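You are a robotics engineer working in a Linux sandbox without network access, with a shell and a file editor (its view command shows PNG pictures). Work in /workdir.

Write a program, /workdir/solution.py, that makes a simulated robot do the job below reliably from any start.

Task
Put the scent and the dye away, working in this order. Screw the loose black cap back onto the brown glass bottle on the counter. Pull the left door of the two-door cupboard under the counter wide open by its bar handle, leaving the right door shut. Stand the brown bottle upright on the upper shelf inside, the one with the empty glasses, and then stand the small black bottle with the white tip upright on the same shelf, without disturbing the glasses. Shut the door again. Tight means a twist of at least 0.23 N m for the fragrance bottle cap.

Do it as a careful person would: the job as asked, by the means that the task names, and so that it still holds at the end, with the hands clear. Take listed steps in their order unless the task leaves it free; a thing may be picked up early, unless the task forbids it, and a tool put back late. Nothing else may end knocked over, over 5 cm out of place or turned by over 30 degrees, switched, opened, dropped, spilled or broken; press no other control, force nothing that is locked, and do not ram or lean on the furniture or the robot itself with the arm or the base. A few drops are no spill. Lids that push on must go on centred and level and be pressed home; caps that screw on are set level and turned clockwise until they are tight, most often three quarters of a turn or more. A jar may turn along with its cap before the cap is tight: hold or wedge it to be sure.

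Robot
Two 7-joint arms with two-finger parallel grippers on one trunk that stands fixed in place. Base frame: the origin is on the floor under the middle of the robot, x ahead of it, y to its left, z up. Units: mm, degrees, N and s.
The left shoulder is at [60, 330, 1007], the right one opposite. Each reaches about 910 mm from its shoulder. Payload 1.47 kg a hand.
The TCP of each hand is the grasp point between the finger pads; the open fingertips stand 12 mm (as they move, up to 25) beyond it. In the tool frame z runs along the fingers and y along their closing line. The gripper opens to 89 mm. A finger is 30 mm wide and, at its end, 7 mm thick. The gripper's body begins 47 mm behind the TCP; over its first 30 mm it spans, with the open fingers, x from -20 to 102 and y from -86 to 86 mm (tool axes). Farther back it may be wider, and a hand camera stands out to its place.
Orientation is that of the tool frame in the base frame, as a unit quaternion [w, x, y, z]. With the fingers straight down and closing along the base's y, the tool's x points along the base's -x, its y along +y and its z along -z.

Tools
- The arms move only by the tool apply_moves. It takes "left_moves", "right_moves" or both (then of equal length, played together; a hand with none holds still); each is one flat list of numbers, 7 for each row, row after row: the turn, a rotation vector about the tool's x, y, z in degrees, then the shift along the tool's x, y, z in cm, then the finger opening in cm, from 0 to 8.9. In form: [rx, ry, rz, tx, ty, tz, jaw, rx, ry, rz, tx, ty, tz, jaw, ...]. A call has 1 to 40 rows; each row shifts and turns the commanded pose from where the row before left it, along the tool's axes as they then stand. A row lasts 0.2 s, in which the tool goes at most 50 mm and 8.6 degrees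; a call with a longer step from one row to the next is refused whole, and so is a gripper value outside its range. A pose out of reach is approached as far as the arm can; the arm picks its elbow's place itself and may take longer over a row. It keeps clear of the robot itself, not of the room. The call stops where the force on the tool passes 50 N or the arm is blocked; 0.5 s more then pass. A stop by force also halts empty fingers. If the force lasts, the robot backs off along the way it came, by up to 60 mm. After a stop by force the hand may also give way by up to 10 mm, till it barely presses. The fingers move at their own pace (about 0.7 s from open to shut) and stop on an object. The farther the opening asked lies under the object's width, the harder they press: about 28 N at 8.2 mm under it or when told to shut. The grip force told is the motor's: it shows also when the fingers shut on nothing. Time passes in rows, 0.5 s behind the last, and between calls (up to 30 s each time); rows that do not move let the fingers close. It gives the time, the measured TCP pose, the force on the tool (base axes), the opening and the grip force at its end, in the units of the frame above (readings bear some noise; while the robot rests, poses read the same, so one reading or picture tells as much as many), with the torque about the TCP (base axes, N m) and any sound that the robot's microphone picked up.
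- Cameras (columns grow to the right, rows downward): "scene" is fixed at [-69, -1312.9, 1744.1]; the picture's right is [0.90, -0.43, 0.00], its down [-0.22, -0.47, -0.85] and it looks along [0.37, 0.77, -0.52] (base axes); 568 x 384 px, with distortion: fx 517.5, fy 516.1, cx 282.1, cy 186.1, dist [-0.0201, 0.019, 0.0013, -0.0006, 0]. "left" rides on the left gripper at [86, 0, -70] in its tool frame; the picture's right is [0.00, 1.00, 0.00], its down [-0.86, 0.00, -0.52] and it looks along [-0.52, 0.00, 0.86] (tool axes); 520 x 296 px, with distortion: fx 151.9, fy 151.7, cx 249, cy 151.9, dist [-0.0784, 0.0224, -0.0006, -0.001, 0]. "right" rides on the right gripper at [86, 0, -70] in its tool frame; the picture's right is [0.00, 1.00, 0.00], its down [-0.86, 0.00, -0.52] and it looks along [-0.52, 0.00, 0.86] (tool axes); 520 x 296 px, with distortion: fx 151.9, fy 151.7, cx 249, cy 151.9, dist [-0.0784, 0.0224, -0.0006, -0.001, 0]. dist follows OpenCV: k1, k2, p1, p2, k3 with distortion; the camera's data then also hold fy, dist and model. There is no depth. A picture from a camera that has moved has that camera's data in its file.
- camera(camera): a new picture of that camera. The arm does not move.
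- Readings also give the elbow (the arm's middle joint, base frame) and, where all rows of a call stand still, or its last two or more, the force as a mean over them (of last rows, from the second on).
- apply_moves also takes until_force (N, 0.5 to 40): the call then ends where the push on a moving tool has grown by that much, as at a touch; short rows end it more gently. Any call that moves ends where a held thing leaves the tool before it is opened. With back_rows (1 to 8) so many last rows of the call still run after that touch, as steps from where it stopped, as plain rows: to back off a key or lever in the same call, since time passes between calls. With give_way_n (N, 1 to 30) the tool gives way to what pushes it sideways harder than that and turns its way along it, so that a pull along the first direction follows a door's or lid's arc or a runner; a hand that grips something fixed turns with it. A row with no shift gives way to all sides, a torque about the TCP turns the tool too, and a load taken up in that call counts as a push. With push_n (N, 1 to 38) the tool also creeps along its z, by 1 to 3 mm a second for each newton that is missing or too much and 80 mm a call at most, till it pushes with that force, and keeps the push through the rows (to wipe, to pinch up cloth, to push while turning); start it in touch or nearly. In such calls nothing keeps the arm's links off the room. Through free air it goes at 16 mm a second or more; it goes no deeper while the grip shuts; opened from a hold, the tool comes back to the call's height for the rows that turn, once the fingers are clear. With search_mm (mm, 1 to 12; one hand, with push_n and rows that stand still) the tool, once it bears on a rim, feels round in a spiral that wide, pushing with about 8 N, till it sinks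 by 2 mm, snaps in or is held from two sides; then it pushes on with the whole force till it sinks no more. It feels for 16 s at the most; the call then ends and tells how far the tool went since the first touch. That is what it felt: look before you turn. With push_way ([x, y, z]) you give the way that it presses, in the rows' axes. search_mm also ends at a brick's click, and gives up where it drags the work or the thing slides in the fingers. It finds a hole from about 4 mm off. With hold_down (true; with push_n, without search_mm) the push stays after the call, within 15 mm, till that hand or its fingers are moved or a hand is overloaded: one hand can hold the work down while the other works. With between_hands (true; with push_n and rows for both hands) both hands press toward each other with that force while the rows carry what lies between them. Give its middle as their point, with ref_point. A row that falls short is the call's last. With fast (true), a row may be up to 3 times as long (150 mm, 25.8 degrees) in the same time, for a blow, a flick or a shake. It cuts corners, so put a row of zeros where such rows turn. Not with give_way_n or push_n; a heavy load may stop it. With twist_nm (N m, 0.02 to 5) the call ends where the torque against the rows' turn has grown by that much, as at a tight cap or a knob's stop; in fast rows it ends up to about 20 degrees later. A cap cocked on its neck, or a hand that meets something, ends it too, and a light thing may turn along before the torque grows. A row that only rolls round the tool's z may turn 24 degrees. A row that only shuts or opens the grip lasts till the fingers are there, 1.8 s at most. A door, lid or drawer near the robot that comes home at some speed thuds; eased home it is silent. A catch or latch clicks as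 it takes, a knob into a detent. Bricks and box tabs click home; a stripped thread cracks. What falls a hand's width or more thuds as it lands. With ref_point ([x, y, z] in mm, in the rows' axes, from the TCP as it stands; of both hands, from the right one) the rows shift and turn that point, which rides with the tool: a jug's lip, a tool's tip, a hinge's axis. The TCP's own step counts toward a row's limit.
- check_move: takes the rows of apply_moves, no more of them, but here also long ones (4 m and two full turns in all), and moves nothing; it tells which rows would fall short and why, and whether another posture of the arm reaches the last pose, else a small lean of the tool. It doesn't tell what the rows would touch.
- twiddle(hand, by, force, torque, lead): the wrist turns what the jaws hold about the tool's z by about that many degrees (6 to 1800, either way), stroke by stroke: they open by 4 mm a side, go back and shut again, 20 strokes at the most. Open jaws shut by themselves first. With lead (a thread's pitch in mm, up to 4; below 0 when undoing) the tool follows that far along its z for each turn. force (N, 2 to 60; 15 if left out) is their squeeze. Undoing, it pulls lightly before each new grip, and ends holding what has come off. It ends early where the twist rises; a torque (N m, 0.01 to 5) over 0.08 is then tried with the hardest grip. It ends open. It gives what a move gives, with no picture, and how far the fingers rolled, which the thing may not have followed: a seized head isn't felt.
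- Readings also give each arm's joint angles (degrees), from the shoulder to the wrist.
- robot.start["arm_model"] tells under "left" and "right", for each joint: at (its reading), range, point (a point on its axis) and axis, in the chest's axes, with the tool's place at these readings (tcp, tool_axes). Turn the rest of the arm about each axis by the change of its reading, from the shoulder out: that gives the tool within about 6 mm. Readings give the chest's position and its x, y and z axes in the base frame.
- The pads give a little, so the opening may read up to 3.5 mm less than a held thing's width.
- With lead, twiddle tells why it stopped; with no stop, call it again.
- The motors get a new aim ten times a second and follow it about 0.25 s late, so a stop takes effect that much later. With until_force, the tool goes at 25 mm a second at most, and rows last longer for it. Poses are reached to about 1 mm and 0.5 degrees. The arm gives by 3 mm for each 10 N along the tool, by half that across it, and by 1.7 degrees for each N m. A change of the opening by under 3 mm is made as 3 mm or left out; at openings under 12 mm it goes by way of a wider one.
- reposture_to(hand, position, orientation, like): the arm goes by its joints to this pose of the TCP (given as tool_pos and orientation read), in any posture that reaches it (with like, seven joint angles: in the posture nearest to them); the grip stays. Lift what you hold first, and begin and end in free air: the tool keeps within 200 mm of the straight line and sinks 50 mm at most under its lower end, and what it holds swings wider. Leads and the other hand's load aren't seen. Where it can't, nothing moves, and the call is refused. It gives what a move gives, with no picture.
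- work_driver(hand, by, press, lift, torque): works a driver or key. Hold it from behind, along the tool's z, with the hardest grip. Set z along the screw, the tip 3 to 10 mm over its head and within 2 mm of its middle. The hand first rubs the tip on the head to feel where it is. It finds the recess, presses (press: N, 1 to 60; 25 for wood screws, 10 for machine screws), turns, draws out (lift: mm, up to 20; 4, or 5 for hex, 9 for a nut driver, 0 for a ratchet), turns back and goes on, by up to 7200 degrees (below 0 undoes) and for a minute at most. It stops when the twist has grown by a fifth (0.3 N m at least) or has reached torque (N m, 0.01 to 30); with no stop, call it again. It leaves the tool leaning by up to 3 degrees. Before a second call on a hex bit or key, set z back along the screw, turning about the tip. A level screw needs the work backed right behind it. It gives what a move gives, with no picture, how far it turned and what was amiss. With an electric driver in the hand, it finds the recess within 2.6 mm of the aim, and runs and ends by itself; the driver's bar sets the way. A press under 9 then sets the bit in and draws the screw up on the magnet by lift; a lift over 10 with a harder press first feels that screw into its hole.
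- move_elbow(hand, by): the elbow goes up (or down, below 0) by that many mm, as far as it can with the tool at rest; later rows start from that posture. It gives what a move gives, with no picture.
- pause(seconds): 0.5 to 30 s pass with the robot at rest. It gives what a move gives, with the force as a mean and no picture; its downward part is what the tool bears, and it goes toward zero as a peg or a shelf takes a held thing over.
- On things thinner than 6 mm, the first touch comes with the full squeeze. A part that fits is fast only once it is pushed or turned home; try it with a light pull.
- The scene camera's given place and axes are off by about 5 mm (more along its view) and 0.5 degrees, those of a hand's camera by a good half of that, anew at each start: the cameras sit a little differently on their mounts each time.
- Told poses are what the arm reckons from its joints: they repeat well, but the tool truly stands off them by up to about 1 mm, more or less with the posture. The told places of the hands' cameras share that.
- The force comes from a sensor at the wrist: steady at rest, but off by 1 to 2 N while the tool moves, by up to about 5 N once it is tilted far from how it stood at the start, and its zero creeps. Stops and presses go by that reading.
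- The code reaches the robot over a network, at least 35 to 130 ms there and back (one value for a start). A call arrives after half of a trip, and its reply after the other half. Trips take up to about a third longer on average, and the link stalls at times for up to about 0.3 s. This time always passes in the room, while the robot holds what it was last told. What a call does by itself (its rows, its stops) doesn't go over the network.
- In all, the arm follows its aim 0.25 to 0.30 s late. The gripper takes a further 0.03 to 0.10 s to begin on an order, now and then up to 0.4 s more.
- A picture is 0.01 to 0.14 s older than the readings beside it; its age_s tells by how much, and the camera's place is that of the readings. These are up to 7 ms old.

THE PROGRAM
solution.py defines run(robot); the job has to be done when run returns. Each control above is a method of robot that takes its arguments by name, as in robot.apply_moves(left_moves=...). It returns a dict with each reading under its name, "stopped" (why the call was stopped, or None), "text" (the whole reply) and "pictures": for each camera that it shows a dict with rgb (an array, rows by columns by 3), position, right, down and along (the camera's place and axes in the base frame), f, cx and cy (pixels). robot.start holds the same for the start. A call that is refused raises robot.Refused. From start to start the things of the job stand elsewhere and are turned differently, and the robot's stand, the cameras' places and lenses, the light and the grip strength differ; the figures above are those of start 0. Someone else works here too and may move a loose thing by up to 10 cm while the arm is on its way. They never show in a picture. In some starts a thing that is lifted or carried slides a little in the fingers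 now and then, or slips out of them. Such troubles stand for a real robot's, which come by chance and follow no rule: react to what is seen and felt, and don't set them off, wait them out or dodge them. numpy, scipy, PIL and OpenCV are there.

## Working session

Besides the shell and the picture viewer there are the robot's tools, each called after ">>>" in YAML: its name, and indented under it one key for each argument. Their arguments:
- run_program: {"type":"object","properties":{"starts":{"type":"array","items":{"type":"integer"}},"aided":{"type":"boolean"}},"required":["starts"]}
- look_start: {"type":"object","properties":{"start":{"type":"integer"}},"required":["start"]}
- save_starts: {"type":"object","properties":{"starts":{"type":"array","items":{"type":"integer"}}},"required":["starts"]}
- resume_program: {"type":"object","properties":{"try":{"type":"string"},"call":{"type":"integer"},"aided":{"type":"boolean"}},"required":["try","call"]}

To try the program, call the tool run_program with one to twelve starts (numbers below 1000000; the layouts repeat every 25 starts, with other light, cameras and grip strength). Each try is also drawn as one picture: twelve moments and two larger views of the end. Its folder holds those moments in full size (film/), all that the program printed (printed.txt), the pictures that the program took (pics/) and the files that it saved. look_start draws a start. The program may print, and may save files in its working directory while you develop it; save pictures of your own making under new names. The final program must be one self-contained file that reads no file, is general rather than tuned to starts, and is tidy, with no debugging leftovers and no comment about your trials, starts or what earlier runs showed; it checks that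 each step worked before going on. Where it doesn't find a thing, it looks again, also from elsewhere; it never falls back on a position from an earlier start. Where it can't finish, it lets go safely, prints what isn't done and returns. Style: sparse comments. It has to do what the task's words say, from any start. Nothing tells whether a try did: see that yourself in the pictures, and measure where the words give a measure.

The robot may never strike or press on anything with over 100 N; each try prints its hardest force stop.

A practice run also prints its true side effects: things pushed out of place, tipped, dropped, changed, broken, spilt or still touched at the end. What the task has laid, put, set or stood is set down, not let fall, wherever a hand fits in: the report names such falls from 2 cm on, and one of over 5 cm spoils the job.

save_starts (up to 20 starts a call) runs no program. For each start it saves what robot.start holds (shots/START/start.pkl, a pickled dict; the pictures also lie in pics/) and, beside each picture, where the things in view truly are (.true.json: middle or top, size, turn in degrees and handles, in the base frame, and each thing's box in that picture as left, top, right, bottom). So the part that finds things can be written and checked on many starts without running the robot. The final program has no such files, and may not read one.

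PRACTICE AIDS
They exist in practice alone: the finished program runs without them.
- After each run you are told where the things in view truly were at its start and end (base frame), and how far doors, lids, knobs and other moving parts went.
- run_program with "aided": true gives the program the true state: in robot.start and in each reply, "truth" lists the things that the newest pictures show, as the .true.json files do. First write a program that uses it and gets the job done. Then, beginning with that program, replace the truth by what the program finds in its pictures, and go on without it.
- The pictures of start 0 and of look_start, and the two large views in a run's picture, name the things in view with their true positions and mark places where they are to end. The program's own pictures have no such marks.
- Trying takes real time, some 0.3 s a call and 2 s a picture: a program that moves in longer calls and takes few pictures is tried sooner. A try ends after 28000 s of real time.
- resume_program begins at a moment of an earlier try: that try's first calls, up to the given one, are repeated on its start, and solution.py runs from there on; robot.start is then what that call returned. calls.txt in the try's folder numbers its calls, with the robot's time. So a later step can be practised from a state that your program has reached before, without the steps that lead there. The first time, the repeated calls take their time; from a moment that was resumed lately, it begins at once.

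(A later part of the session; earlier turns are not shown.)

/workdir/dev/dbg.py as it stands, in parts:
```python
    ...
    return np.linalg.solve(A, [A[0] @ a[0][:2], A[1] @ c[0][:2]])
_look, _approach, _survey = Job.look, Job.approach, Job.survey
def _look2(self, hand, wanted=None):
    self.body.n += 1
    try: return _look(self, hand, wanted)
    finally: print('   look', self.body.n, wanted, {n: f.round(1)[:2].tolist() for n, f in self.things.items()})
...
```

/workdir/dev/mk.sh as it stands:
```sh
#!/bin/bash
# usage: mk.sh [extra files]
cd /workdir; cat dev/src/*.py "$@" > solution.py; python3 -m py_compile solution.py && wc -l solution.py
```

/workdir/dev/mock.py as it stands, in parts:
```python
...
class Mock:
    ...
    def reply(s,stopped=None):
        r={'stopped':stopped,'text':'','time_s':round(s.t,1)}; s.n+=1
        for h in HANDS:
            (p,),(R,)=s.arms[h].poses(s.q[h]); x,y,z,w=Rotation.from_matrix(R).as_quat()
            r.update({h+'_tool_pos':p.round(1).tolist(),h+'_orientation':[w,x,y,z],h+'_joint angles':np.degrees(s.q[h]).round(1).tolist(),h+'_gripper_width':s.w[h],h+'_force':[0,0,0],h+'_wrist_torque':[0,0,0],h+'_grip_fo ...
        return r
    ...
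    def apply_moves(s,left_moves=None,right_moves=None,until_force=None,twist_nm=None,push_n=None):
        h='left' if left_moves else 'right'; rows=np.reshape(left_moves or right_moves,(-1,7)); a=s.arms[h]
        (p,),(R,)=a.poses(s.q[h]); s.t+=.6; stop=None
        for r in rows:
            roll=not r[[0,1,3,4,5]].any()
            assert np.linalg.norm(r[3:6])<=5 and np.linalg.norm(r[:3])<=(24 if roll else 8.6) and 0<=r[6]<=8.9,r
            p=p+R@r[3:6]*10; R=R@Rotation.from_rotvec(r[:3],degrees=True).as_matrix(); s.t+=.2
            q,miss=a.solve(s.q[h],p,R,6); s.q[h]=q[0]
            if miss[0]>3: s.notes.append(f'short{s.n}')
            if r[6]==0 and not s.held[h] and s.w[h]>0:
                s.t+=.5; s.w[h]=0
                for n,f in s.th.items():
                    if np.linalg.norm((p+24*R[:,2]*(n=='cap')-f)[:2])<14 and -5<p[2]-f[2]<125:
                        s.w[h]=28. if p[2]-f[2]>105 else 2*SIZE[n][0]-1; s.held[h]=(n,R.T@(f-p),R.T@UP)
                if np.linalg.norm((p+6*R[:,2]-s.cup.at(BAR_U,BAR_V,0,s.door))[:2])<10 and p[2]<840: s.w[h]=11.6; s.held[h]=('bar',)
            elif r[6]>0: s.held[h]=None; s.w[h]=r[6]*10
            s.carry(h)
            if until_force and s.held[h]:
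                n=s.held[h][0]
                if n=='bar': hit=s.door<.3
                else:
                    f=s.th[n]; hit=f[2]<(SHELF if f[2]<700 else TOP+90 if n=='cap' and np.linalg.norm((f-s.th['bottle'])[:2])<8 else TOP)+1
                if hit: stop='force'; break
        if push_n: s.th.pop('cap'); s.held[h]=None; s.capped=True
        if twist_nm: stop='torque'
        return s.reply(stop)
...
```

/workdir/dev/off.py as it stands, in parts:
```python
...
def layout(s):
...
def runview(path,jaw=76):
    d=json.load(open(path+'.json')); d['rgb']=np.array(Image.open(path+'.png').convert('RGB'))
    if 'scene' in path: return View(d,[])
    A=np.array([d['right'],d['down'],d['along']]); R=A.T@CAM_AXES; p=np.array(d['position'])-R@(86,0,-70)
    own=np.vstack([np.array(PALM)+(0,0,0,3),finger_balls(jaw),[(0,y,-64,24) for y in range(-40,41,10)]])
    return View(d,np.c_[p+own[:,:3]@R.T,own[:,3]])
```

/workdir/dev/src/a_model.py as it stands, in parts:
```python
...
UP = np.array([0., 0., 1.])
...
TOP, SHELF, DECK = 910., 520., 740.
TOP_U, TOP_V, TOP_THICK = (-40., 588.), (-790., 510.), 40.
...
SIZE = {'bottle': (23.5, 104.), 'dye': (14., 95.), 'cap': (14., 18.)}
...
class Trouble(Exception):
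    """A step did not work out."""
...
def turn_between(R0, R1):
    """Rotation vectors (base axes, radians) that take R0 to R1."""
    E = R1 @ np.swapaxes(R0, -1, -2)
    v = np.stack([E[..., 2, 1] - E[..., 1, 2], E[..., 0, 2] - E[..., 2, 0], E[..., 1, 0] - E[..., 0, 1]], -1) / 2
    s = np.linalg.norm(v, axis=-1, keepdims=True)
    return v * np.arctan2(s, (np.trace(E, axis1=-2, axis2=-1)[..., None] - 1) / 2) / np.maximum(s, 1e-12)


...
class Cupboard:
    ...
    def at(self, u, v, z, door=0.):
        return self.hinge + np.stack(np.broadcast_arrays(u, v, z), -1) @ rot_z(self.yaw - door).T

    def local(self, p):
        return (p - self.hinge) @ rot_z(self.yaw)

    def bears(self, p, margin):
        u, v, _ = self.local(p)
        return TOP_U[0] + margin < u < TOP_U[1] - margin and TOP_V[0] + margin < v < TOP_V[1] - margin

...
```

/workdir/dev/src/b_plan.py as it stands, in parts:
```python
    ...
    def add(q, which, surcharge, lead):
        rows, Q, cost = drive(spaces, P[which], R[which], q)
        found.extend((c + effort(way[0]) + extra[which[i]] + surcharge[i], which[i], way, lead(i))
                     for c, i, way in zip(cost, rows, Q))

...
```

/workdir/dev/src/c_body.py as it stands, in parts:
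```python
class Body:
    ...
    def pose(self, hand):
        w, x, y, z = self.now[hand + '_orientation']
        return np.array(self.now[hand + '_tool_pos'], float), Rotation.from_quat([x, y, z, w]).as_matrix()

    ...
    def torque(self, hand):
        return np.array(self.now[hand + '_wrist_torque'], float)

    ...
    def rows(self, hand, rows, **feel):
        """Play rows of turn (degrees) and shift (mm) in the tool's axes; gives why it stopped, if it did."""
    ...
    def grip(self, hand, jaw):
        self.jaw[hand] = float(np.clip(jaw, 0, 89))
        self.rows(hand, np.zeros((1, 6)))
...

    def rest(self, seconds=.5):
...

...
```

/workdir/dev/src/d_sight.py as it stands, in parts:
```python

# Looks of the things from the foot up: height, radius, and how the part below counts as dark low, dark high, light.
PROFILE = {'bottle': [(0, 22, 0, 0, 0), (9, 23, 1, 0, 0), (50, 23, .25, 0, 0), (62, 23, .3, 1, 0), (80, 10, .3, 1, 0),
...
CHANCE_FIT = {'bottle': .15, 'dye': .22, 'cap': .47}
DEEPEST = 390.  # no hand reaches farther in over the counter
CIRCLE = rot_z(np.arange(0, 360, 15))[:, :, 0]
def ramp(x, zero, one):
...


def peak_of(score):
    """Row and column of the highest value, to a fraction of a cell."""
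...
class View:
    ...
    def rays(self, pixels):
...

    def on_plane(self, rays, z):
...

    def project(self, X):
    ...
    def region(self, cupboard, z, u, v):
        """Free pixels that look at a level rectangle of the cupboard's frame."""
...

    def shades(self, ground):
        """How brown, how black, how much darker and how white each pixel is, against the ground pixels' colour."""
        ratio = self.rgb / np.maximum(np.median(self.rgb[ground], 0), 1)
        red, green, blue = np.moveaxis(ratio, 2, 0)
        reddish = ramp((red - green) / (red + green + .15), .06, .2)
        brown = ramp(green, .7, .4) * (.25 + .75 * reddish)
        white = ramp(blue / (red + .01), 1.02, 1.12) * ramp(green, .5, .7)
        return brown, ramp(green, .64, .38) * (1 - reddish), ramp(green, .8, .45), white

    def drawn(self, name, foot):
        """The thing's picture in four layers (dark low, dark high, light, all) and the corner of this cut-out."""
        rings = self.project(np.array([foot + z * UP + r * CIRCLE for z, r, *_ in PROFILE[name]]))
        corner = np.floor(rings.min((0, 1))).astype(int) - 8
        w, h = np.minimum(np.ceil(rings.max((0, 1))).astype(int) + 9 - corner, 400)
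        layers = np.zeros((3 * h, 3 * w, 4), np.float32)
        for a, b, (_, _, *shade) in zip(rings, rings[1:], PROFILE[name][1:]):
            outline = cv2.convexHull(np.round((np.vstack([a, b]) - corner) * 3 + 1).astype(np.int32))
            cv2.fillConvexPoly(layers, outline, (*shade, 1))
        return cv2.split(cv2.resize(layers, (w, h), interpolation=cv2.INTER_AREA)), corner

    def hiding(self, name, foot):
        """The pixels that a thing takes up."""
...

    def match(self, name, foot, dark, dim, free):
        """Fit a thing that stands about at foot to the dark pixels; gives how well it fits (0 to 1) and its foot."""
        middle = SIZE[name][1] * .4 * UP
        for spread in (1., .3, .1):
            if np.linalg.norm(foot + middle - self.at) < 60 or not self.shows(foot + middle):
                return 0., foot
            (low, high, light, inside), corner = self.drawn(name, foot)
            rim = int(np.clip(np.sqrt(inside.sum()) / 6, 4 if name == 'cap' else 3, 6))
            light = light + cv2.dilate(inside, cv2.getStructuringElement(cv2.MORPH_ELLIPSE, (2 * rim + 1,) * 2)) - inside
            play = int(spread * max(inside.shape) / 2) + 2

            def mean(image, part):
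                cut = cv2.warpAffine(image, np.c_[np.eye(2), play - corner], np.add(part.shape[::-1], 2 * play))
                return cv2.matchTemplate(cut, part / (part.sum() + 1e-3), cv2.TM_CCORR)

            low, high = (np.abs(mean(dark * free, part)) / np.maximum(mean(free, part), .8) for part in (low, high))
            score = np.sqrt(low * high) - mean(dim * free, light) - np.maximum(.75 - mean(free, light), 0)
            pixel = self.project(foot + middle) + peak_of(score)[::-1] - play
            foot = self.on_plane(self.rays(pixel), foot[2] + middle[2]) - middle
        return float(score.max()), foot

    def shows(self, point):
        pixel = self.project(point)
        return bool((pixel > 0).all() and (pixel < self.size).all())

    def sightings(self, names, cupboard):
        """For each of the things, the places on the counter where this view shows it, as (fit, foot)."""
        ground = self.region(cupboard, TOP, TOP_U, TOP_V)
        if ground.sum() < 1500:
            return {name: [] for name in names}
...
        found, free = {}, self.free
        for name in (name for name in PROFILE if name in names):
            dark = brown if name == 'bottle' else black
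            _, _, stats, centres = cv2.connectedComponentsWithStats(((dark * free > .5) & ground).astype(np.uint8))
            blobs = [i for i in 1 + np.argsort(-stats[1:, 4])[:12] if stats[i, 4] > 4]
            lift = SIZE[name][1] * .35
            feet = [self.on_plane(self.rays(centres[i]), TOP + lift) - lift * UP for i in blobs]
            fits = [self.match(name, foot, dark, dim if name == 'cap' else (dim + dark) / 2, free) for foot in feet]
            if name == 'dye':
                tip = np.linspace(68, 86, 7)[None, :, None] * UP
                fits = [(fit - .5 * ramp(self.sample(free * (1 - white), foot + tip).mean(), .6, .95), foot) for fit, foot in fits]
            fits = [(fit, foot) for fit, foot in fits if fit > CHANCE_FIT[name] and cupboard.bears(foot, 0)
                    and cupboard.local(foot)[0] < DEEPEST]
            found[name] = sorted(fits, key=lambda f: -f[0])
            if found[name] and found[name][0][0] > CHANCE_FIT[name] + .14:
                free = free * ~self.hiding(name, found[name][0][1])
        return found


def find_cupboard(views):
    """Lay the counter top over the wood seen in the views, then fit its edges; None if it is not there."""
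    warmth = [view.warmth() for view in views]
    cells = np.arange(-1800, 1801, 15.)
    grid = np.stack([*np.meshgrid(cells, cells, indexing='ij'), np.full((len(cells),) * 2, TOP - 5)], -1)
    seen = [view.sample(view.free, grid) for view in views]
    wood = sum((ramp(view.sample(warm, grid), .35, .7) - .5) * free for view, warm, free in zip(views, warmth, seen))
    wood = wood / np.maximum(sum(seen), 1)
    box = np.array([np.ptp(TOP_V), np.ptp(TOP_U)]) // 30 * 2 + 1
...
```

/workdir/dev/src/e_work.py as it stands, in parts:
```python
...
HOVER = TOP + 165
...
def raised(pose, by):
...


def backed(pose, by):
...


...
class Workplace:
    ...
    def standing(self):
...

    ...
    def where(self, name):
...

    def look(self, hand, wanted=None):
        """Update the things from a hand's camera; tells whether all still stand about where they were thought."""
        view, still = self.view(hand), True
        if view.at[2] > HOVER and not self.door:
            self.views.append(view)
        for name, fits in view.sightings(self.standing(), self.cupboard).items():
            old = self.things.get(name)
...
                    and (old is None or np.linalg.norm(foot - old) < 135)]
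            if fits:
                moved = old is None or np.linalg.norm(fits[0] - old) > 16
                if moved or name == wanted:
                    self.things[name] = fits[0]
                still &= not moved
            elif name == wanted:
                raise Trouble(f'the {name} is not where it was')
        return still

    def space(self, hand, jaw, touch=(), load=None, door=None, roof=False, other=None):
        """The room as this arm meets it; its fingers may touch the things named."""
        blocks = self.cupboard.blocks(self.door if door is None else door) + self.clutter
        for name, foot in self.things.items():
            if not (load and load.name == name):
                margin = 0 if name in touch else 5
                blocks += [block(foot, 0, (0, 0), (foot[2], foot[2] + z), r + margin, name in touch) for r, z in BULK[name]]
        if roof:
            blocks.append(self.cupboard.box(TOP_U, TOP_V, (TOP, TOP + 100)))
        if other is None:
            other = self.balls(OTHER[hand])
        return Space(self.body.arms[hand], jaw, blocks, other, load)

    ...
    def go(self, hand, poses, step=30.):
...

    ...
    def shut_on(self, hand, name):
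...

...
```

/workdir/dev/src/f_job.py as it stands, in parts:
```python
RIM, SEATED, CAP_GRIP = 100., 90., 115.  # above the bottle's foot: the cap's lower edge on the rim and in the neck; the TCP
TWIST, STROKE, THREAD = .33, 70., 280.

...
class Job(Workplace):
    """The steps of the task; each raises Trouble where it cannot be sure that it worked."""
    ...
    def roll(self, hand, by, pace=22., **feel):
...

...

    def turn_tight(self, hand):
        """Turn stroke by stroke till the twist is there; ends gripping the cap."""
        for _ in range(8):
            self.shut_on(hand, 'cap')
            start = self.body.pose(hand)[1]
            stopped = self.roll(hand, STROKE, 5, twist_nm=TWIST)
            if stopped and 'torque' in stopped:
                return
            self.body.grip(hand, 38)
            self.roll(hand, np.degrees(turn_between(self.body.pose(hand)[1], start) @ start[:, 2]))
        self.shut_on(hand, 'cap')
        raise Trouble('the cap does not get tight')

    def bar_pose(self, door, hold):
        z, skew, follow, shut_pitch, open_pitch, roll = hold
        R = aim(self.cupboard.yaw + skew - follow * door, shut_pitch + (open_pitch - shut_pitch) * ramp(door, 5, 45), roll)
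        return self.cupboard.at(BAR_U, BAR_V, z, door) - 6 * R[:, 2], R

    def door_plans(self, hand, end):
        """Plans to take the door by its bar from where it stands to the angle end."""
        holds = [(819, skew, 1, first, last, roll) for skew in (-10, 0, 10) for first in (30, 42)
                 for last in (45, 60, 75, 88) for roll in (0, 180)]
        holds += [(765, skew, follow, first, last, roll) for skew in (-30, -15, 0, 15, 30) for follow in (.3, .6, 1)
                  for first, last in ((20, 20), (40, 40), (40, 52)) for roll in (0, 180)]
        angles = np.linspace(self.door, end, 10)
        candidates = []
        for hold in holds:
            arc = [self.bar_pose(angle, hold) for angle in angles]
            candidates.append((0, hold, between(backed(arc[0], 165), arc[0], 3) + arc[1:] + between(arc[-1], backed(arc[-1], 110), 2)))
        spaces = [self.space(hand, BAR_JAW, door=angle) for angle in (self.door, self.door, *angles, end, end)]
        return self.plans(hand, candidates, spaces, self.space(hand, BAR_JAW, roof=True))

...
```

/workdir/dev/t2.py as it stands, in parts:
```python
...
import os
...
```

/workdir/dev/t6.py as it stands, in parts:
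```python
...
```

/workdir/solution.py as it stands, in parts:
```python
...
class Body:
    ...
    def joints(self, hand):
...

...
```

```bash
cd /workdir; python3 - <<'EOF'
s=open('dev/src/f_job.py').read()
a=s.index("    def turn_tight("); b=s.index("    def bar_pose(")
s=s[:a]+'''    def turn_tight(self, hand):
        """Turn by strokes till the cap resists, then by small steps till it bears the twist at rest; ends gripping it."""
        self.body.rest()
        idle, start = self.body.torque(hand)[2], self.body.pose(hand)[1]
        for _ in range(9):
            self.shut_on(hand, 'cap')
            stopped = self.roll(hand, STROKE - 24, 5, twist_nm=.18)
            if stopped or self.body.torque(hand)[2] - idle > .12:
                for _ in range(8):
                    self.body.rows(hand, [[0, 0, 3, 0, 0, 0]] + [[0] * 6] * 3)
                    if self.body.torque(hand)[2] - idle > TWIST:
                        return
            self.body.grip(hand, 38)
            self.roll(hand, np.degrees(turn_between(self.body.pose(hand)[1], start) @ start[:, 2]))
        self.shut_on(hand, 'cap')
        raise Trouble('the cap does not get tight')

'''+s[b:]
s=s.replace("TWIST, STROKE, THREAD = .33, 70., 280.","TWIST, STROKE, THREAD = .33, 70., 310.")
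s=s.replace("holds = [(819, skew, 1, first, last, roll) for skew in (-10, 0, 10) for first in (30, 42)\n                 for last in (45, 60, 75, 88) for roll in (0, 180)]",
"holds = [(819, 0, 1, first, last, roll) for first in (24, 33, 42) for last in (45, 60, 75, 88) for roll in (0, 180)]")
open('dev/src/f_job.py','w').write(s)

s=open('dev/src/d_sight.py').read()
a=s.index("    def shades("); b=s.index("    def drawn(")
s=s[:a]+'''    def shades(self, ground):
        """How brown, how black, how much darker and how white each pixel is, against the ground pixels' colour."""
        ratio = self.rgb / np.maximum(np.median(self.rgb[ground], 0), 1)
        glare = cv2.medianBlur(np.where(ground, np.clip(ratio[..., 1], 1, 2.5) * 100, 100).astype(np.uint8), 31) / np.float32(100)
        red, green, blue = np.moveaxis(ratio, 2, 0) / glare
        reddish = ramp((red - green) / (red + green + .15), .06, .2)
        brown = ramp(green, .7, .4) * (.25 + .75 * reddish)
        white = ramp(blue / (red + .01), 1.02, 1.12) * ramp(green, .5, .7)
        return brown, ramp(green, .66, .4) * (1 - reddish), ramp(green, .8, .45), white

'''+s[b:]
a=s.index("    def match("); b=s.index("    def shows(")
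s=s[:a]+'''    def match(self, name, foot, dark, dim, white, free):
        """Fit a thing that stands about at foot to the shades; gives how well it fits (0 to 1) and its foot."""
        middle = SIZE[name][1] * .4 * UP
        for spread in (1., .3, .1):
            if np.linalg.norm(foot + middle - self.at) < 60 or not self.shows(foot + middle):
                return 0., foot
            (low, high, tip, inside), corner = self.drawn(name, foot)
            rim = int(np.clip(np.sqrt(inside.sum()) / 6, 4 if name == 'cap' else 3, 6))
            light = tip + cv2.dilate(inside, cv2.getStructuringElement(cv2.MORPH_ELLIPSE, (2 * rim + 1,) * 2)) - inside
            play = int(spread * max(inside.shape) / 2) + 2

            def mean(image, part):
                cut = cv2.warpAffine(image, np.c_[np.eye(2), play - corner], np.add(part.shape[::-1], 2 * play))
                return cv2.matchTemplate(cut, part / (part.sum() + 1e-3), cv2.TM_CCORR)

            parts = [(dark, low), (dark, high), (white, tip)]
            weights = [min(part.sum() / inside.sum(), .15) for _, part in parts]
            score = np.prod([(np.abs(mean(shade * free, part)) / np.maximum(mean(free, part), .8)) ** (weight / sum(weights))
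                             for (shade, part), weight in zip(parts, weights) if weight], 0)
            score -= mean(dim * free, light) + np.maximum(.75 - mean(free, light), 0)
            pixel = self.project(foot + middle) + peak_of(score)[::-1] - play
            foot = self.on_plane(self.rays(pixel), foot[2] + middle[2]) - middle
        return float(score.max()), foot

'''+s[b:]
a=s.index("            if name == 'dye':\n                tip"); b=s.index("            fits = [(fit, foot) for fit, foot in fits if fit > CHANCE")
s=s[:a]+s[b:]
s=s.replace("else (dim + dark) / 2, free)","else (dim + dark) / 2, white, free)")
s=s.replace("in four layers (dark low, dark high, light, all)","in four layers (dark low, dark high, white, all)").replace("dark low, dark high, light.","dark low, dark high, white.")
open('dev/src/d_sight.py','w').write(s)
EOF
cat > dev/t5.py <<'EOF'
exec(open('dev/off.py').read())
CHANCE_FIT.update(bottle=.1,dye=.1,cap=.3)
A={'bottle':(621,-80),'dye':(716,80),'cap':(660,-170)}; B={'bottle':(783,-77),'dye':(710,63),'cap':(710,-220)}
cases=[('015_start4',4,'005',76,A),('015_start4',4,'016',48,A),('016_start4',4,'030',28,{'bottle':(623,-81),'dye':(716,80)}),
('016_start4',4,'079',76,{'bottle':(623,-81),'dye':(716,80)}),('016_start4',4,'081',76,{'bottle':(623,-81),'dye':(716,80)})]+[('016_start4',4,p,58,{'dye':(716,80)}) for p in ('111','117','119')]+\
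[('015_start1',1,'005',76,B),('015_start1',1,'007',76,B),('015_start1',1,'019',48,{**B,'bottle':(638,-88)}),
('016_start1',1,'053',28,{'bottle':(633,-93),'dye':(710,63)}),('016_start1',1,'091',28,{'bottle':(637,-97),'dye':(710,63)}),('016_start1',1,'117',48,{'bottle':(633,-102),'dye':(710,63),'cap':(664,-270)}),
('016_start1',1,'133',48,{'bottle':(629,-101),'dye':(710,63),'cap':(664,-270)}),('016_start1',1,'185',76,{'bottle':(629,-101),'dye':(710,63)}),('016_start1',1,'187',76,{'bottle':(629,-101),'dye':(710,63)}),
('016_start1',1,'211',58,{'dye':(710,63)}),('016_start1',1,'216',58,{'dye':(710,63)})]
for run,s,p,jaw,T in cases:
    d,cup,th,arms=layout(s)
    v=runview(f'runs/{run}/pics/{p}_right',jaw); S=v.sightings(list(T),cup); out=[]
    for n,xy in T.items():
        good=[(f,x[:2]-xy) for f,x in S[n] if np.linalg.norm(x[:2]-xy)<25]; bad=[f for f,x in S[n] if np.linalg.norm(x[:2]-xy)>=25]
        out.append(f"{n} "+(f"{good[0][0]:.2f} {good[0][1]}" if good else '----')+(f" bad {bad[0]:.2f}" if bad else ''))
    print(run,p,'  '.join(out))
EOF
python3 dev/t5.py; python3 dev/t6.py | cut -c1-120;  python3 dev/t2.py 2>&1 | fold -w 180
```

```text
015_start4 005 bottle 0.54 [ 1.  -0.9]  dye 0.81 [2.7 4.4] bad 0.20  cap 0.88 [ 1.6 -1.9]
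015_start4 016 bottle 0.52 [-5.4 -0.6]  dye ----  cap 0.84 [ 1.2 -1.1]
016_start4 030 bottle 0.55 [ 1.2 -0.9]  dye 0.82 [3.5 6. ]
016_start4 079 bottle 0.45 [-0.  0.]  dye 0.80 [0.7 4.5]
016_start4 081 bottle 0.43 [-0.1 -0.5]  dye 0.84 [1.6 5.9]
016_start4 111 dye 0.37 [ 2.  -1.9] bad 0.17
016_start4 117 dye 0.68 [-0.8 -2.2] bad 0.11
016_start4 119 dye 0.79 [ 0.3 -1.8]
015_start1 005 bottle 0.49 [-0.8  1.5]  dye 0.81 [-1.5 -1.2] bad 0.19  cap ----
015_start1 007 bottle 0.54 [-1.7  0.8]  dye 0.82 [-1.8 -2.7]  cap ----
015_start1 019 bottle 0.55 [-4.7  0.3]  dye ---- bad 0.21  cap 0.82 [-2.2 -0.3] bad 0.57
016_start1 053 bottle 0.42 [ 5.  -4.3]  dye 0.80 [ 3.  -1.9]
016_start1 091 bottle 0.41 [ 1.4 -7.7]  dye 0.79 [ 1.  -3.3] bad 0.42
016_start1 117 bottle 0.70 [-4.8  3.9]  dye 0.78 [-3.7  0.6] bad 0.53  cap 0.61 [-0.9  3.7]
016_start1 133 bottle ----  dye ---- bad 0.18  cap 0.83 [-0.5 -0.5]
016_start1 185 bottle 0.37 [ 1.8 -0.4]  dye 0.79 [-0.7  1.6]
016_start1 187 bottle 0.39 [-0.6  1.2]  dye 0.79 [-1.5  0.9] bad 0.25
016_start1 211 dye 0.48 [-1.5  0.3]
016_start1 216 dye 0.46 [-2.   0.4]
0 b:.70/---- ----/---- .57/----  d:.75/---- .65/---- ----/----  c:.80/---- .67/---- .76/----
1 b:.76/---- ----/---- .36/----  d:.81/---- .73/.26 ----/----  c:.88/---- .75/---- .78/----
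2 b:.65/---- .56/---- .33/----  d:.82/---- .53/---- ----/----  c:.87/---- ----/---- .77/.60
3 b:.55/---- ----/---- .45/----  d:.81/---- .70/---- ----/----  c:.86/---- ----/---- .73/----
4 b:.76/---- ----/---- .65/----  d:.81/---- .63/---- ----/----  c:.83/---- .67/---- .75/----
5 b:.73/---- .65/---- ----/.23  d:.72/---- .64/---- .68/----  c:.84/---- .63/---- ----/----
6 b:.61/---- .57/---- .51/----  d:----/---- ----/---- .70/----  c:.82/---- ----/---- ----/----
7 b:.65/---- .46/---- .39/----  d:.77/.28 .63/---- .69/----  c:.83/---- .74/---- .75/----
8 b:.60/---- .53/---- .44/----  d:.25/---- .64/---- .72/----  c:.86/.69 .68/---- .78/----
9 b:.62/---- ----/---- ----/----  d:.83/---- .73/---- .76/----  c:.85/---- .74/---- ----/----
10 b:.43/---- .39/---- .23/----  d:.81/---- .62/---- ----/----  c:.83/---- .67/---- .63/----
11 b:.64/---- .19/---- .44/----  d:.75/---- .67/---- ----/----  c:.86/---- .64/---- .68/----
12 b:.72/---- .76/---- ----/----  d:.82/---- .73/---- .78/----  c:.86/---- ----/---- .75/----
13 b:.39/---- ----/.23 .51/----  d:.42/---- .72/---- ----/----  c:.83/---- .79/---- .68/----
14 b:.70/---- .54/---- .20/----  d:.77/---- .66/---- ----/----  c:.85/---- .69/---- .76/----
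15 b:.71/---- .55/---- ----/----  d:.79/---- .59/---- .68/----  c:.83/---- ----/---- .59/----
16 b:.66/---- .60/---- .38/----  d:.84/---- .69/---- ----/.25  c:.88/---- ----/---- .68/----
17 b:.75/---- ----/---- .75/----  d:.81/---- .63/---- ----/----  c:.86/---- ----/---- .84/----
18 b:.53/---- .31/---- .45/----  d:.76/---- .63/---- ----/----  c:.81/---- ----/---- .66/----
19 b:.67/---- .61/---- .63/----  d:.81/---- .69/---- ----/----  c:----/---- ----/---- .79/----
20 b:.56/---- ----/---- .44/----  d:.79/---- .65/---- ----/----  c:.83/---- .58/---- .66/----
21 b:.60/---- .37/---- ----/----  d:.57/---- .53/---- ----/----  c:.85/---- ----/.50 .59/----
22 b:.71/---- ----/---- .57/----  d:.82/---- .71/---- ----/----  c:.89/---- .73/---- .69/----
23 b:.71/---- .48/---- .66/----  d:.77/---- .68/---- ----/----  c:.84/---- .81/---- .86/----
24 b:.69/---- ----/---- .69/----  d:.80/.27 .73/---- ----/----  c:.87/---- .56/---- .76/----
30 b:.68/---- ----/---- .50/----  d:.80/---- ----/---- .75/----  c:.85/---- .68/---- ----/----
31 b:.59/---- ----/---- .54/----  d:.66/---- ----/---- .70/----  c:.85/---- ----/---- ----/----
33 b:.61/---- ----/---- ----/----  d:.74/---- .64/---- .62/----  c:.82/---- .65/---- .71/----
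35 b:.23/---- .49/---- .47/----  d:.65/---- .75/.24 ----/----  c:.67/.54 .80/---- .80/.49
38 b:.61/---- .68/---- .52/----  d:----/---- .71/---- ----/----  c:.88/---- .75/---- .69/----
42 b:.61/---- ----/---- ----/----  d:.75/.27 .65/---- .68/----  c:.82/---- ----/---- .76/----
44 b:.45/---- ----/---- .61/----  d:.73/.36 .64/---- ----/----  c:.81/---- ----/---- .72/----
46 b:.68/---- .46/---- .32/----  d:.74/---- .64/---- ----/----  c:.85/.58 ----/---- .76/----
55 b:.63/---- .55/---- .59/----  d:.76/.31 ----/---- .71/----  c:.84/---- .59/---- ----/----
56 b:.59/---- ----/---- .59/----  d:----/---- ----/.27 .69/----  c:.79/---- ----/---- ----/----
63 b:.57/---- .56/---- .65/----  d:----/---- .61/---- ----/----  c:.86/---- .72/---- .84/----
67 b:.71/---- ----/---- ----/----  d:.78/---- .68/---- .59/----  c:.83/---- ----/---- .67/----
69 b:.78/---- .16/---- .60/----  d:.79/---- .66/---- ----/----  c:----/---- ----/---- .76/----
71 b:.62/---- .46/---- ----/----  d:.72/.29 .66/---- ----/----  c:.85/---- ----/---- .63/----
80 b:.61/---- .57/---- .68/----  d:.80/.26 .46/---- .76/----  c:.88/---- .60/---- ----/----
88 b:.53/---- .69/---- .67/----  d:.45/---- .67/---- .69/----  c:.86/---- .76/---- .80/----
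92 b:.73/---- ----/---- .67/----  d:.77/---- .64/---- ----/----  c:.85/---- ----/---- .77/----
96 b:.76/---- .42/---- ----/----  d:.79/---- .58/---- ----/----  c:.88/---- ----/---- .73/----
105 b:.66/---- .45/---- ----/.26  d:.75/---- ----/---- .63/----  c:.80/---- .67/---- ----/----
117 b:.80/---- ----/---- .73/----  d:.81/---- .70/---- ----/----  c:.86/---- ----/---- .82/----
0:4,6,1  1:13,8,4  2:11,7,4  3:4,6,4  4:9,4,4  5:8,9,10  6:2,5,13  7:6,2,4  8:1,3,3  9:12,1,5  10:8,6,4  11:9,3,6  12:4,4,8  13:14,6,6  14:8,3,2  15:4,4,8  16:6,7,6  17:15,11,9  18
:9,4,8  19:1,4,2  20:20,4,5  21:14,7,3  22:1,4,6  23:7,4,1  24:3,2,6  30:9,7,4  31:1,1,6  33:10,5,3  35:4,4,4  38:3,6,2  42:7,4,1  44:7,10,12  46:6,4,12  55:3,11,1  56:4,5,7  63:4,
7,1  67:5,5,7  69:7,7,9  71:23,7,10  80:6,4,2  88:2,1,4  92:2,3,4  96:23,3,6  105:5,6,11  117:11,8,7
```

```bash
cd /workdir; python3 - <<'EOF'
s=open('dev/src/d_sight.py').read()
a=s.index("    def sightings("); b=s.index("def find_cupboard(")
s=s[:a]+'''    def sightings(self, names, cupboard, expected=()):
        """For each of the things, the places on the counter where this view shows it, as (fit, foot)."""
        ground = self.region(cupboard, TOP, TOP_U, TOP_V)
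        if ground.sum() < 1500:
            return {name: [] for name in names}
        brown, black, dim, white = self.shades(ground)
        found, free = {}, self.free
        for name in (name for name in PROFILE if name in names):
            dark = brown if name == 'bottle' else black
            _, _, stats, centres = cv2.connectedComponentsWithStats(((dark * free > .5) & ground).astype(np.uint8))
            blobs = [i for i in 1 + np.argsort(-stats[1:, 4])[:12] if stats[i, 4] > 4]
            lift = SIZE[name][1] * .35
            feet = [self.on_plane(self.rays(centres[i]), TOP + lift) - lift * UP for i in blobs]
            fits = []
            for foot in feet + ([expected[name]] if name in expected else []):
                fit, foot = self.match(name, foot, dark, dim if name == 'cap' else (dim + dark) / 2, white, free)
                fit += .17 * (name in expected and np.linalg.norm(foot - expected[name]) < 25)
                if fit > CHANCE_FIT[name] and cupboard.bears(foot, 0) and cupboard.local(foot)[0] < DEEPEST:
                    fits.append((fit, foot))
            found[name] = sorted(fits, key=lambda f: -f[0])
            if fits and found[name][0][0] > CHANCE_FIT[name] + .14:
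                free = free * ~self.hiding(name, found[name][0][1])
        return found


'''+s[b:]
s=s.replace('''    def shows(self, point):
        pixel = self.project(point)
        return bool((pixel > 0).all() and (pixel < self.size).all())''','''    def shows(self, points):
        pixels = self.project(points)
        return bool((pixels > 0).all() and (pixels < self.size).all())''')
open('dev/src/d_sight.py','w').write(s)

s=open('dev/src/e_work.py').read()
a=s.index("    def look("); b=s.index("    def space(")
s=s[:a]+'''    def look(self, hand, wanted, again=True):
        """Update the things from a hand's camera; tells whether all still stand about where they were thought."""
        view, still = self.view(hand), True
        if view.at[2] > HOVER and not self.door:
            self.views.append(view)
        for name, fits in view.sightings(self.standing(), self.cupboard, self.things).items():
            old = self.things.get(name)
            fits = [foot for fit, foot in fits if fit > CHANCE_FIT[name] + .12 and np.linalg.norm(foot - view.at) < 520
                    and (old is None or np.linalg.norm(foot - old) < 135)
                    and (name == wanted or view.shows(foot + 25 * CIRCLE + SIZE[name][1] * np.arange(2)[:, None, None] * UP))]
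            if fits:
                moved = old is None or np.linalg.norm(fits[0] - old) > 16
                if moved or name == wanted:
                    self.things[name] = fits[0]
                still &= not moved
            elif name == wanted and again:
                pose = self.body.pose(hand)
                self.go(hand, [raised(backed(pose, 50), 20)])
                still &= self.look(hand, wanted, False)
                self.go(hand, [pose])
                break
            elif name == wanted:
                raise Trouble(f'the {name} is not where it was')
        return still

'''+s[b:]
open('dev/src/e_work.py','w').write(s)
s=open('dev/dbg.py').read()
s=s.replace("def _look2(self, hand, wanted=None):","def _look2(self, hand, wanted, again=True):").replace("_look(self, hand, wanted)","_look(self, hand, wanted, again)")
s=s.replace("Job.look, Job.approach","""_down = Job.set_down
def _down2(self, hand, plans):
    _down(self, hand, plans)
    if self.body.pose(hand)[0][2] < 800: self.body.robot.camera(camera=hand)
Job.set_down = _down2
_view = Job.view
def _view2(self, camera, pictures=None):
    if not pictures: self.body.n = getattr(self.body, 'n', 0) + 1
    return _view(self, camera, pictures)
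Job.view = _view2
Job.look, Job.approach""").replace("    self.body.n += 1\n    try: return _look","    try: return _look").replace("if self.body.pose(hand)[0][2] < 800: self.body.robot.camera(camera=hand)","if self.body.pose(hand)[0][2] < 800: self.view(hand)")
open('dev/dbg.py','w').write(s)
s=open('dev/mock.py').read()
s=s.replace("if twist_nm: stop='torque'","if twist_nm: stop='torque'; s.tq=.5").replace("h+'_wrist_torque':[0,0,0]","h+'_wrist_torque':[0,0,getattr(s,'tq',0)]")
open('dev/mock.py','w').write(s)
EOF
dev/mk.sh dev/dbg.py; export OMP_NUM_THREADS=1 OPENBLAS_NUM_THREADS=1; (python3 dev/mock.py 0 1 2 3 5 6 7 8 9 10 11 12 > /tmp/ma.txt 2>&1 &); (python3 dev/mock.py 13 14 15 16 17 18 19 20 21 22 23 24 > /tmp/mb.txt 2>&1 &)
```

```text
1599 solution.py
```

>>> run_program:
  starts: [2,3,7,8,9,11]

```text
start 2: the program crashed; ended at 0 s after 0 calls; force stops 0; side effects: none; picture: runs/019_start2/film.png
truly, at the start (base frame, mm): lemon fragrance bottle middle [565.0, 49.0, 960.0], turned 38.0 degrees; left wax counter cupboard door middle [582.0, 36.0, 510.0], turned to 0.0 degrees (shut 0.0, open 94.0); dye bottle middle [717.0, 80.0, 954.0], turned -90.0 degrees; fragrance bottle cap middle [660.0, -170.0, 919.0], turned -90.0 degrees
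truly, at the end (base frame, mm): lemon fragrance bottle middle [565.0, 49.0, 960.0], turned 38.0 degrees; left wax counter cupboard door middle [582.0, 36.0, 510.0], turned to 0.0 degrees (shut 0.0, open 94.0); dye bottle middle [717.0, 80.0, 954.0], turned -90.0 degrees; fragrance bottle cap middle [660.0, -170.0, 919.0], turned -90.0 degrees
truly, parts that move: left wax counter cupboard door turns from 0 (shut) to 94 (open) degrees: 0 at the start, 0 to 0 on the way, 0 at the end
Traceback (most recent call last):
  File "solution.py", line 1564, in <module>
    _look, _approach, _survey = _down = Job.set_down
    ^^^^^^^^^^^^^^^^^^^^^^^^^
TypeError: cannot unpack non-iterable function object

start 3: the program crashed; ended at 0 s after 0 calls; force stops 0; side effects: none; picture: runs/019_start3/film.png
truly, at the start (base frame, mm): lemon fragrance bottle middle [799.0, -125.0, 960.0], turned -23.0 degrees; left wax counter cupboard door middle [632.0, 86.0, 510.0], turned to 0.0 degrees (shut 0.0, open 94.0); dye bottle middle [758.0, 130.0, 954.0], turned -90.0 degrees
truly, at the end (base frame, mm): lemon fragrance bottle middle [799.0, -125.0, 960.0], turned -23.0 degrees; left wax counter cupboard door middle [632.0, 86.0, 510.0], turned to 0.0 degrees (shut 0.0, open 94.0); dye bottle middle [758.0, 130.0, 954.0], turned -90.0 degrees
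truly, parts that move: left wax counter cupboard door turns from 0 (shut) to 94 (open) degrees: 0 at the start, 0 to 0 on the way, 0 at the end
Traceback (most recent call last):
  File "solution.py", line 1564, in <module>
    _look, _approach, _survey = _down = Job.set_down
    ^^^^^^^^^^^^^^^^^^^^^^^^^
TypeError: cannot unpack non-iterable function object

start 7: the program crashed; ended at 0 s after 0 calls; force stops 0; side effects: none; picture: runs/019_start7/film.png
truly, at the start (base frame, mm): lemon fragrance bottle middle [801.0, 54.0, 960.0], turned 74.0 degrees; left wax counter cupboard door middle [532.0, -14.0, 510.0], turned to 0.0 degrees (shut 0.0, open 94.0); dye bottle middle [610.0, 131.0, 954.0], turned -90.0 degrees; dropper cap middle [610.0, 131.0, 989.0], turned -90.0 degrees; fragrance bottle cap middle [610.0, -220.0, 919.0], turned -90.0 degrees
truly, at the end (base frame, mm): lemon fragrance bottle middle [801.0, 54.0, 960.0], turned 74.0 degrees; left wax counter cupboard door middle [532.0, -14.0, 510.0], turned to 0.0 degrees (shut 0.0, open 94.0); dye bottle middle [610.0, 131.0, 954.0], turned -90.0 degrees; dropper cap middle [610.0, 131.0, 989.0], turned -90.0 degrees; fragrance bottle cap middle [610.0, -220.0, 919.0], turned -90.0 degrees
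truly, parts that move: left wax counter cupboard door turns from 0 (shut) to 94 (open) degrees: 0 at the start, 0 to 0 on the way, 0 at the end
Traceback (most recent call last):
  File "solution.py", line 1564, in <module>
    _look, _approach, _survey = _down = Job.set_down
    ^^^^^^^^^^^^^^^^^^^^^^^^^
TypeError: cannot unpack non-iterable function object

start 8: the program crashed; ended at 0 s after 0 calls; force stops 0; side effects: none; picture: runs/019_start8/film.png
truly, at the start (base frame, mm): lemon fragrance bottle middle [835.0, 66.0, 960.0], turned 96.0 degrees; left wax counter cupboard door middle [632.0, -64.0, 510.0], turned to 0.0 degrees (shut 0.0, open 94.0); dye bottle middle [747.0, -20.0, 954.0], turned -90.0 degrees
truly, at the end (base frame, mm): lemon fragrance bottle middle [835.0, 66.0, 960.0], turned 96.0 degrees; left wax counter cupboard door middle [632.0, -64.0, 510.0], turned to 0.0 degrees (shut 0.0, open 94.0); dye bottle middle [747.0, -20.0, 954.0], turned -90.0 degrees
truly, parts that move: left wax counter cupboard door turns from 0 (shut) to 94 (open) degrees: 0 at the start, 0 to 0 on the way, 0 at the end
Traceback (most recent call last):
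  File "solution.py", line 1564, in <module>
    _look, _approach, _survey = _down = Job.set_down
    ^^^^^^^^^^^^^^^^^^^^^^^^^
TypeError: cannot unpack non-iterable function object

start 9: the program crashed; ended at 0 s after 0 calls; force stops 0; side effects: none; picture: runs/019_start9/film.png
truly, at the start (base frame, mm): lemon fragrance bottle middle [722.0, -126.0, 960.0], turned 33.0 degrees; left wax counter cupboard door middle [582.0, 36.0, 510.0], turned to 0.0 degrees (shut 0.0, open 94.0); dye bottle middle [611.0, 80.0, 954.0], turned -90.0 degrees; dropper cap middle [611.0, 80.0, 989.0], turned -90.0 degrees
truly, at the end (base frame, mm): lemon fragrance bottle middle [722.0, -126.0, 960.0], turned 33.0 degrees; left wax counter cupboard door middle [582.0, 36.0, 510.0], turned to 0.0 degrees (shut 0.0, open 94.0); dye bottle middle [611.0, 80.0, 954.0], turned -90.0 degrees; dropper cap middle [611.0, 80.0, 989.0], turned -90.0 degrees
truly, parts that move: left wax counter cupboard door turns from 0 (shut) to 94 (open) degrees: 0 at the start, 0 to 0 on the way, 0 at the end
Traceback (most recent call last):
  File "solution.py", line 1564, in <module>
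    _look, _approach, _survey = _down = Job.set_down
    ^^^^^^^^^^^^^^^^^^^^^^^^^
TypeError: cannot unpack non-iterable function object

start 11: the program crashed; ended at 0 s after 0 calls; force stops 0; side effects: none; picture: runs/019_start11/film.png
truly, at the start (base frame, mm): lemon fragrance bottle middle [791.0, -137.0, 960.0], turned 166.0 degrees; left wax counter cupboard door middle [582.0, -64.0, 510.0], turned to 0.0 degrees (shut 0.0, open 94.0); dye bottle middle [660.0, 166.0, 954.0], turned -90.0 degrees
truly, at the end (base frame, mm): lemon fragrance bottle middle [791.0, -137.0, 960.0], turned 166.0 degrees; left wax counter cupboard door middle [582.0, -64.0, 510.0], turned to 0.0 degrees (shut 0.0, open 94.0); dye bottle middle [660.0, 166.0, 954.0], turned -90.0 degrees
truly, parts that move: left wax counter cupboard door turns from 0 (shut) to 94 (open) degrees: 0 at the start, 0 to 0 on the way, 0 at the end
Traceback (most recent call last):
  File "solution.py", line 1564, in <module>
    _look, _approach, _survey = _down = Job.set_down
    ^^^^^^^^^^^^^^^^^^^^^^^^^
TypeError: cannot unpack non-iterable function object
```

```bash
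cat /tmp/ma.txt /tmp/mb.txt
```

```text
0 Done.  sim 259 calls 123 rep 13 pics 10 door 88 gap (5.8, 41, 1) lean 26 cpu 74 [0] fetch-bottle-r [69] [37] [48] [38] [23] [44]
1 Done.  sim 229 calls 118 rep 10 pics 11 door 88 gap (5.4, 43, 1) lean 21 cpu 40 [0] fetch-bottle-r fetch-cap-r [69] [28] [44] [40] [23] [24]
13 Done.  sim 277 calls 138 rep 23 pics 10 door 67 gap (2.3, 35, 1) lean 27 cpu 74 [0] fetch-bottle-r [57] [27] [41] [43] to the dye:5.6 [72] [37]
14 Done.  sim 253 calls 123 rep 11 pics 11 door 88 gap (3.9, 114, 1) lean 27 cpu 40 [0] fetch-bottle-l fetch-cap-r [79] [28] [44] [46] [24] [32]
```

```bash
cd /workdir; python3 - <<'EOF'
s=open('dev/dbg.py').read()
a=s.index("_look, _approach, _survey ="); b=s.index("MODEL =")
s=s[:a]+'''_look, _approach, _survey, _down, _view = Job.look, Job.approach, Job.survey, Job.set_down, Job.view
def _places(self): return {n: f.round(1)[:2].tolist() for n, f in self.things.items()}
def _look2(self, hand, wanted, again=True):
    try: return _look(self, hand, wanted, again)
    finally: print('   look', self.body.n, wanted, _places(self))
def _survey2(self, pictures=None):
    try: return _survey(self, pictures)
    finally: print('   survey', self.cupboard and (self.cupboard.hinge, round(float(self.cupboard.yaw), 1)), _places(self))
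def _approach2(self, plans, purpose):
    p = _approach(self, plans, purpose)
    print(f'  > {p.hand} {purpose} n{len(plans)} cost {p.cost:.1f} lead {bool(p.lead)} tag {np.round(p.tag) if p.tag is not None else ""} q {np.degrees(p.joints[0]).round()} dev {np.degrees(np.abs(self.body.joints(p.hand) - p.joints[0]).max()):.1f}')
    return p
def _down2(self, hand, plans):
    _down(self, hand, plans)
    if self.body.pose(hand)[0][2] < 800: self.view(hand)
def _view2(self, camera, pictures=None):
    if not pictures: self.body.n = getattr(self.body, 'n', 0) + 1
    return _view(self, camera, pictures)
Job.look, Job.approach, Job.survey, Job.set_down, Job.view = _look2, _approach2, _survey2, _down2, _view2
_run = run
def run(robot):
    import sys, io
    class Tee:
        def __init__(s): s.log = open('log.txt', 'w'); s.out = sys.stdout; s.buf = ''
        def write(s, t):
            s.log.write(t); s.log.flush(); s.buf += t
            while '\\n' in s.buf:
                l, s.buf = s.buf.split('\\n', 1)
                if not l.startswith('  '): s.out.write(l + '\\n')
        def flush(s): s.out.flush()
    sys.stdout = Tee()
    _run(robot)
'''+s[b:]
open('dev/dbg.py','w').write(s)
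EOF
cat > dev/mk.sh <<'EOF'
#!/bin/bash
# usage: mk.sh [extra files]
cd /workdir; cat dev/src/*.py "$@" > solution.py; python3 -c "import runpy; runpy.run_path('solution.py')['run']" && wc -l solution.py; python3 -m pyflakes solution.py 2>/dev/null | head
EOF
dev/mk.sh dev/dbg.py
```

```text
1599 solution.py
```

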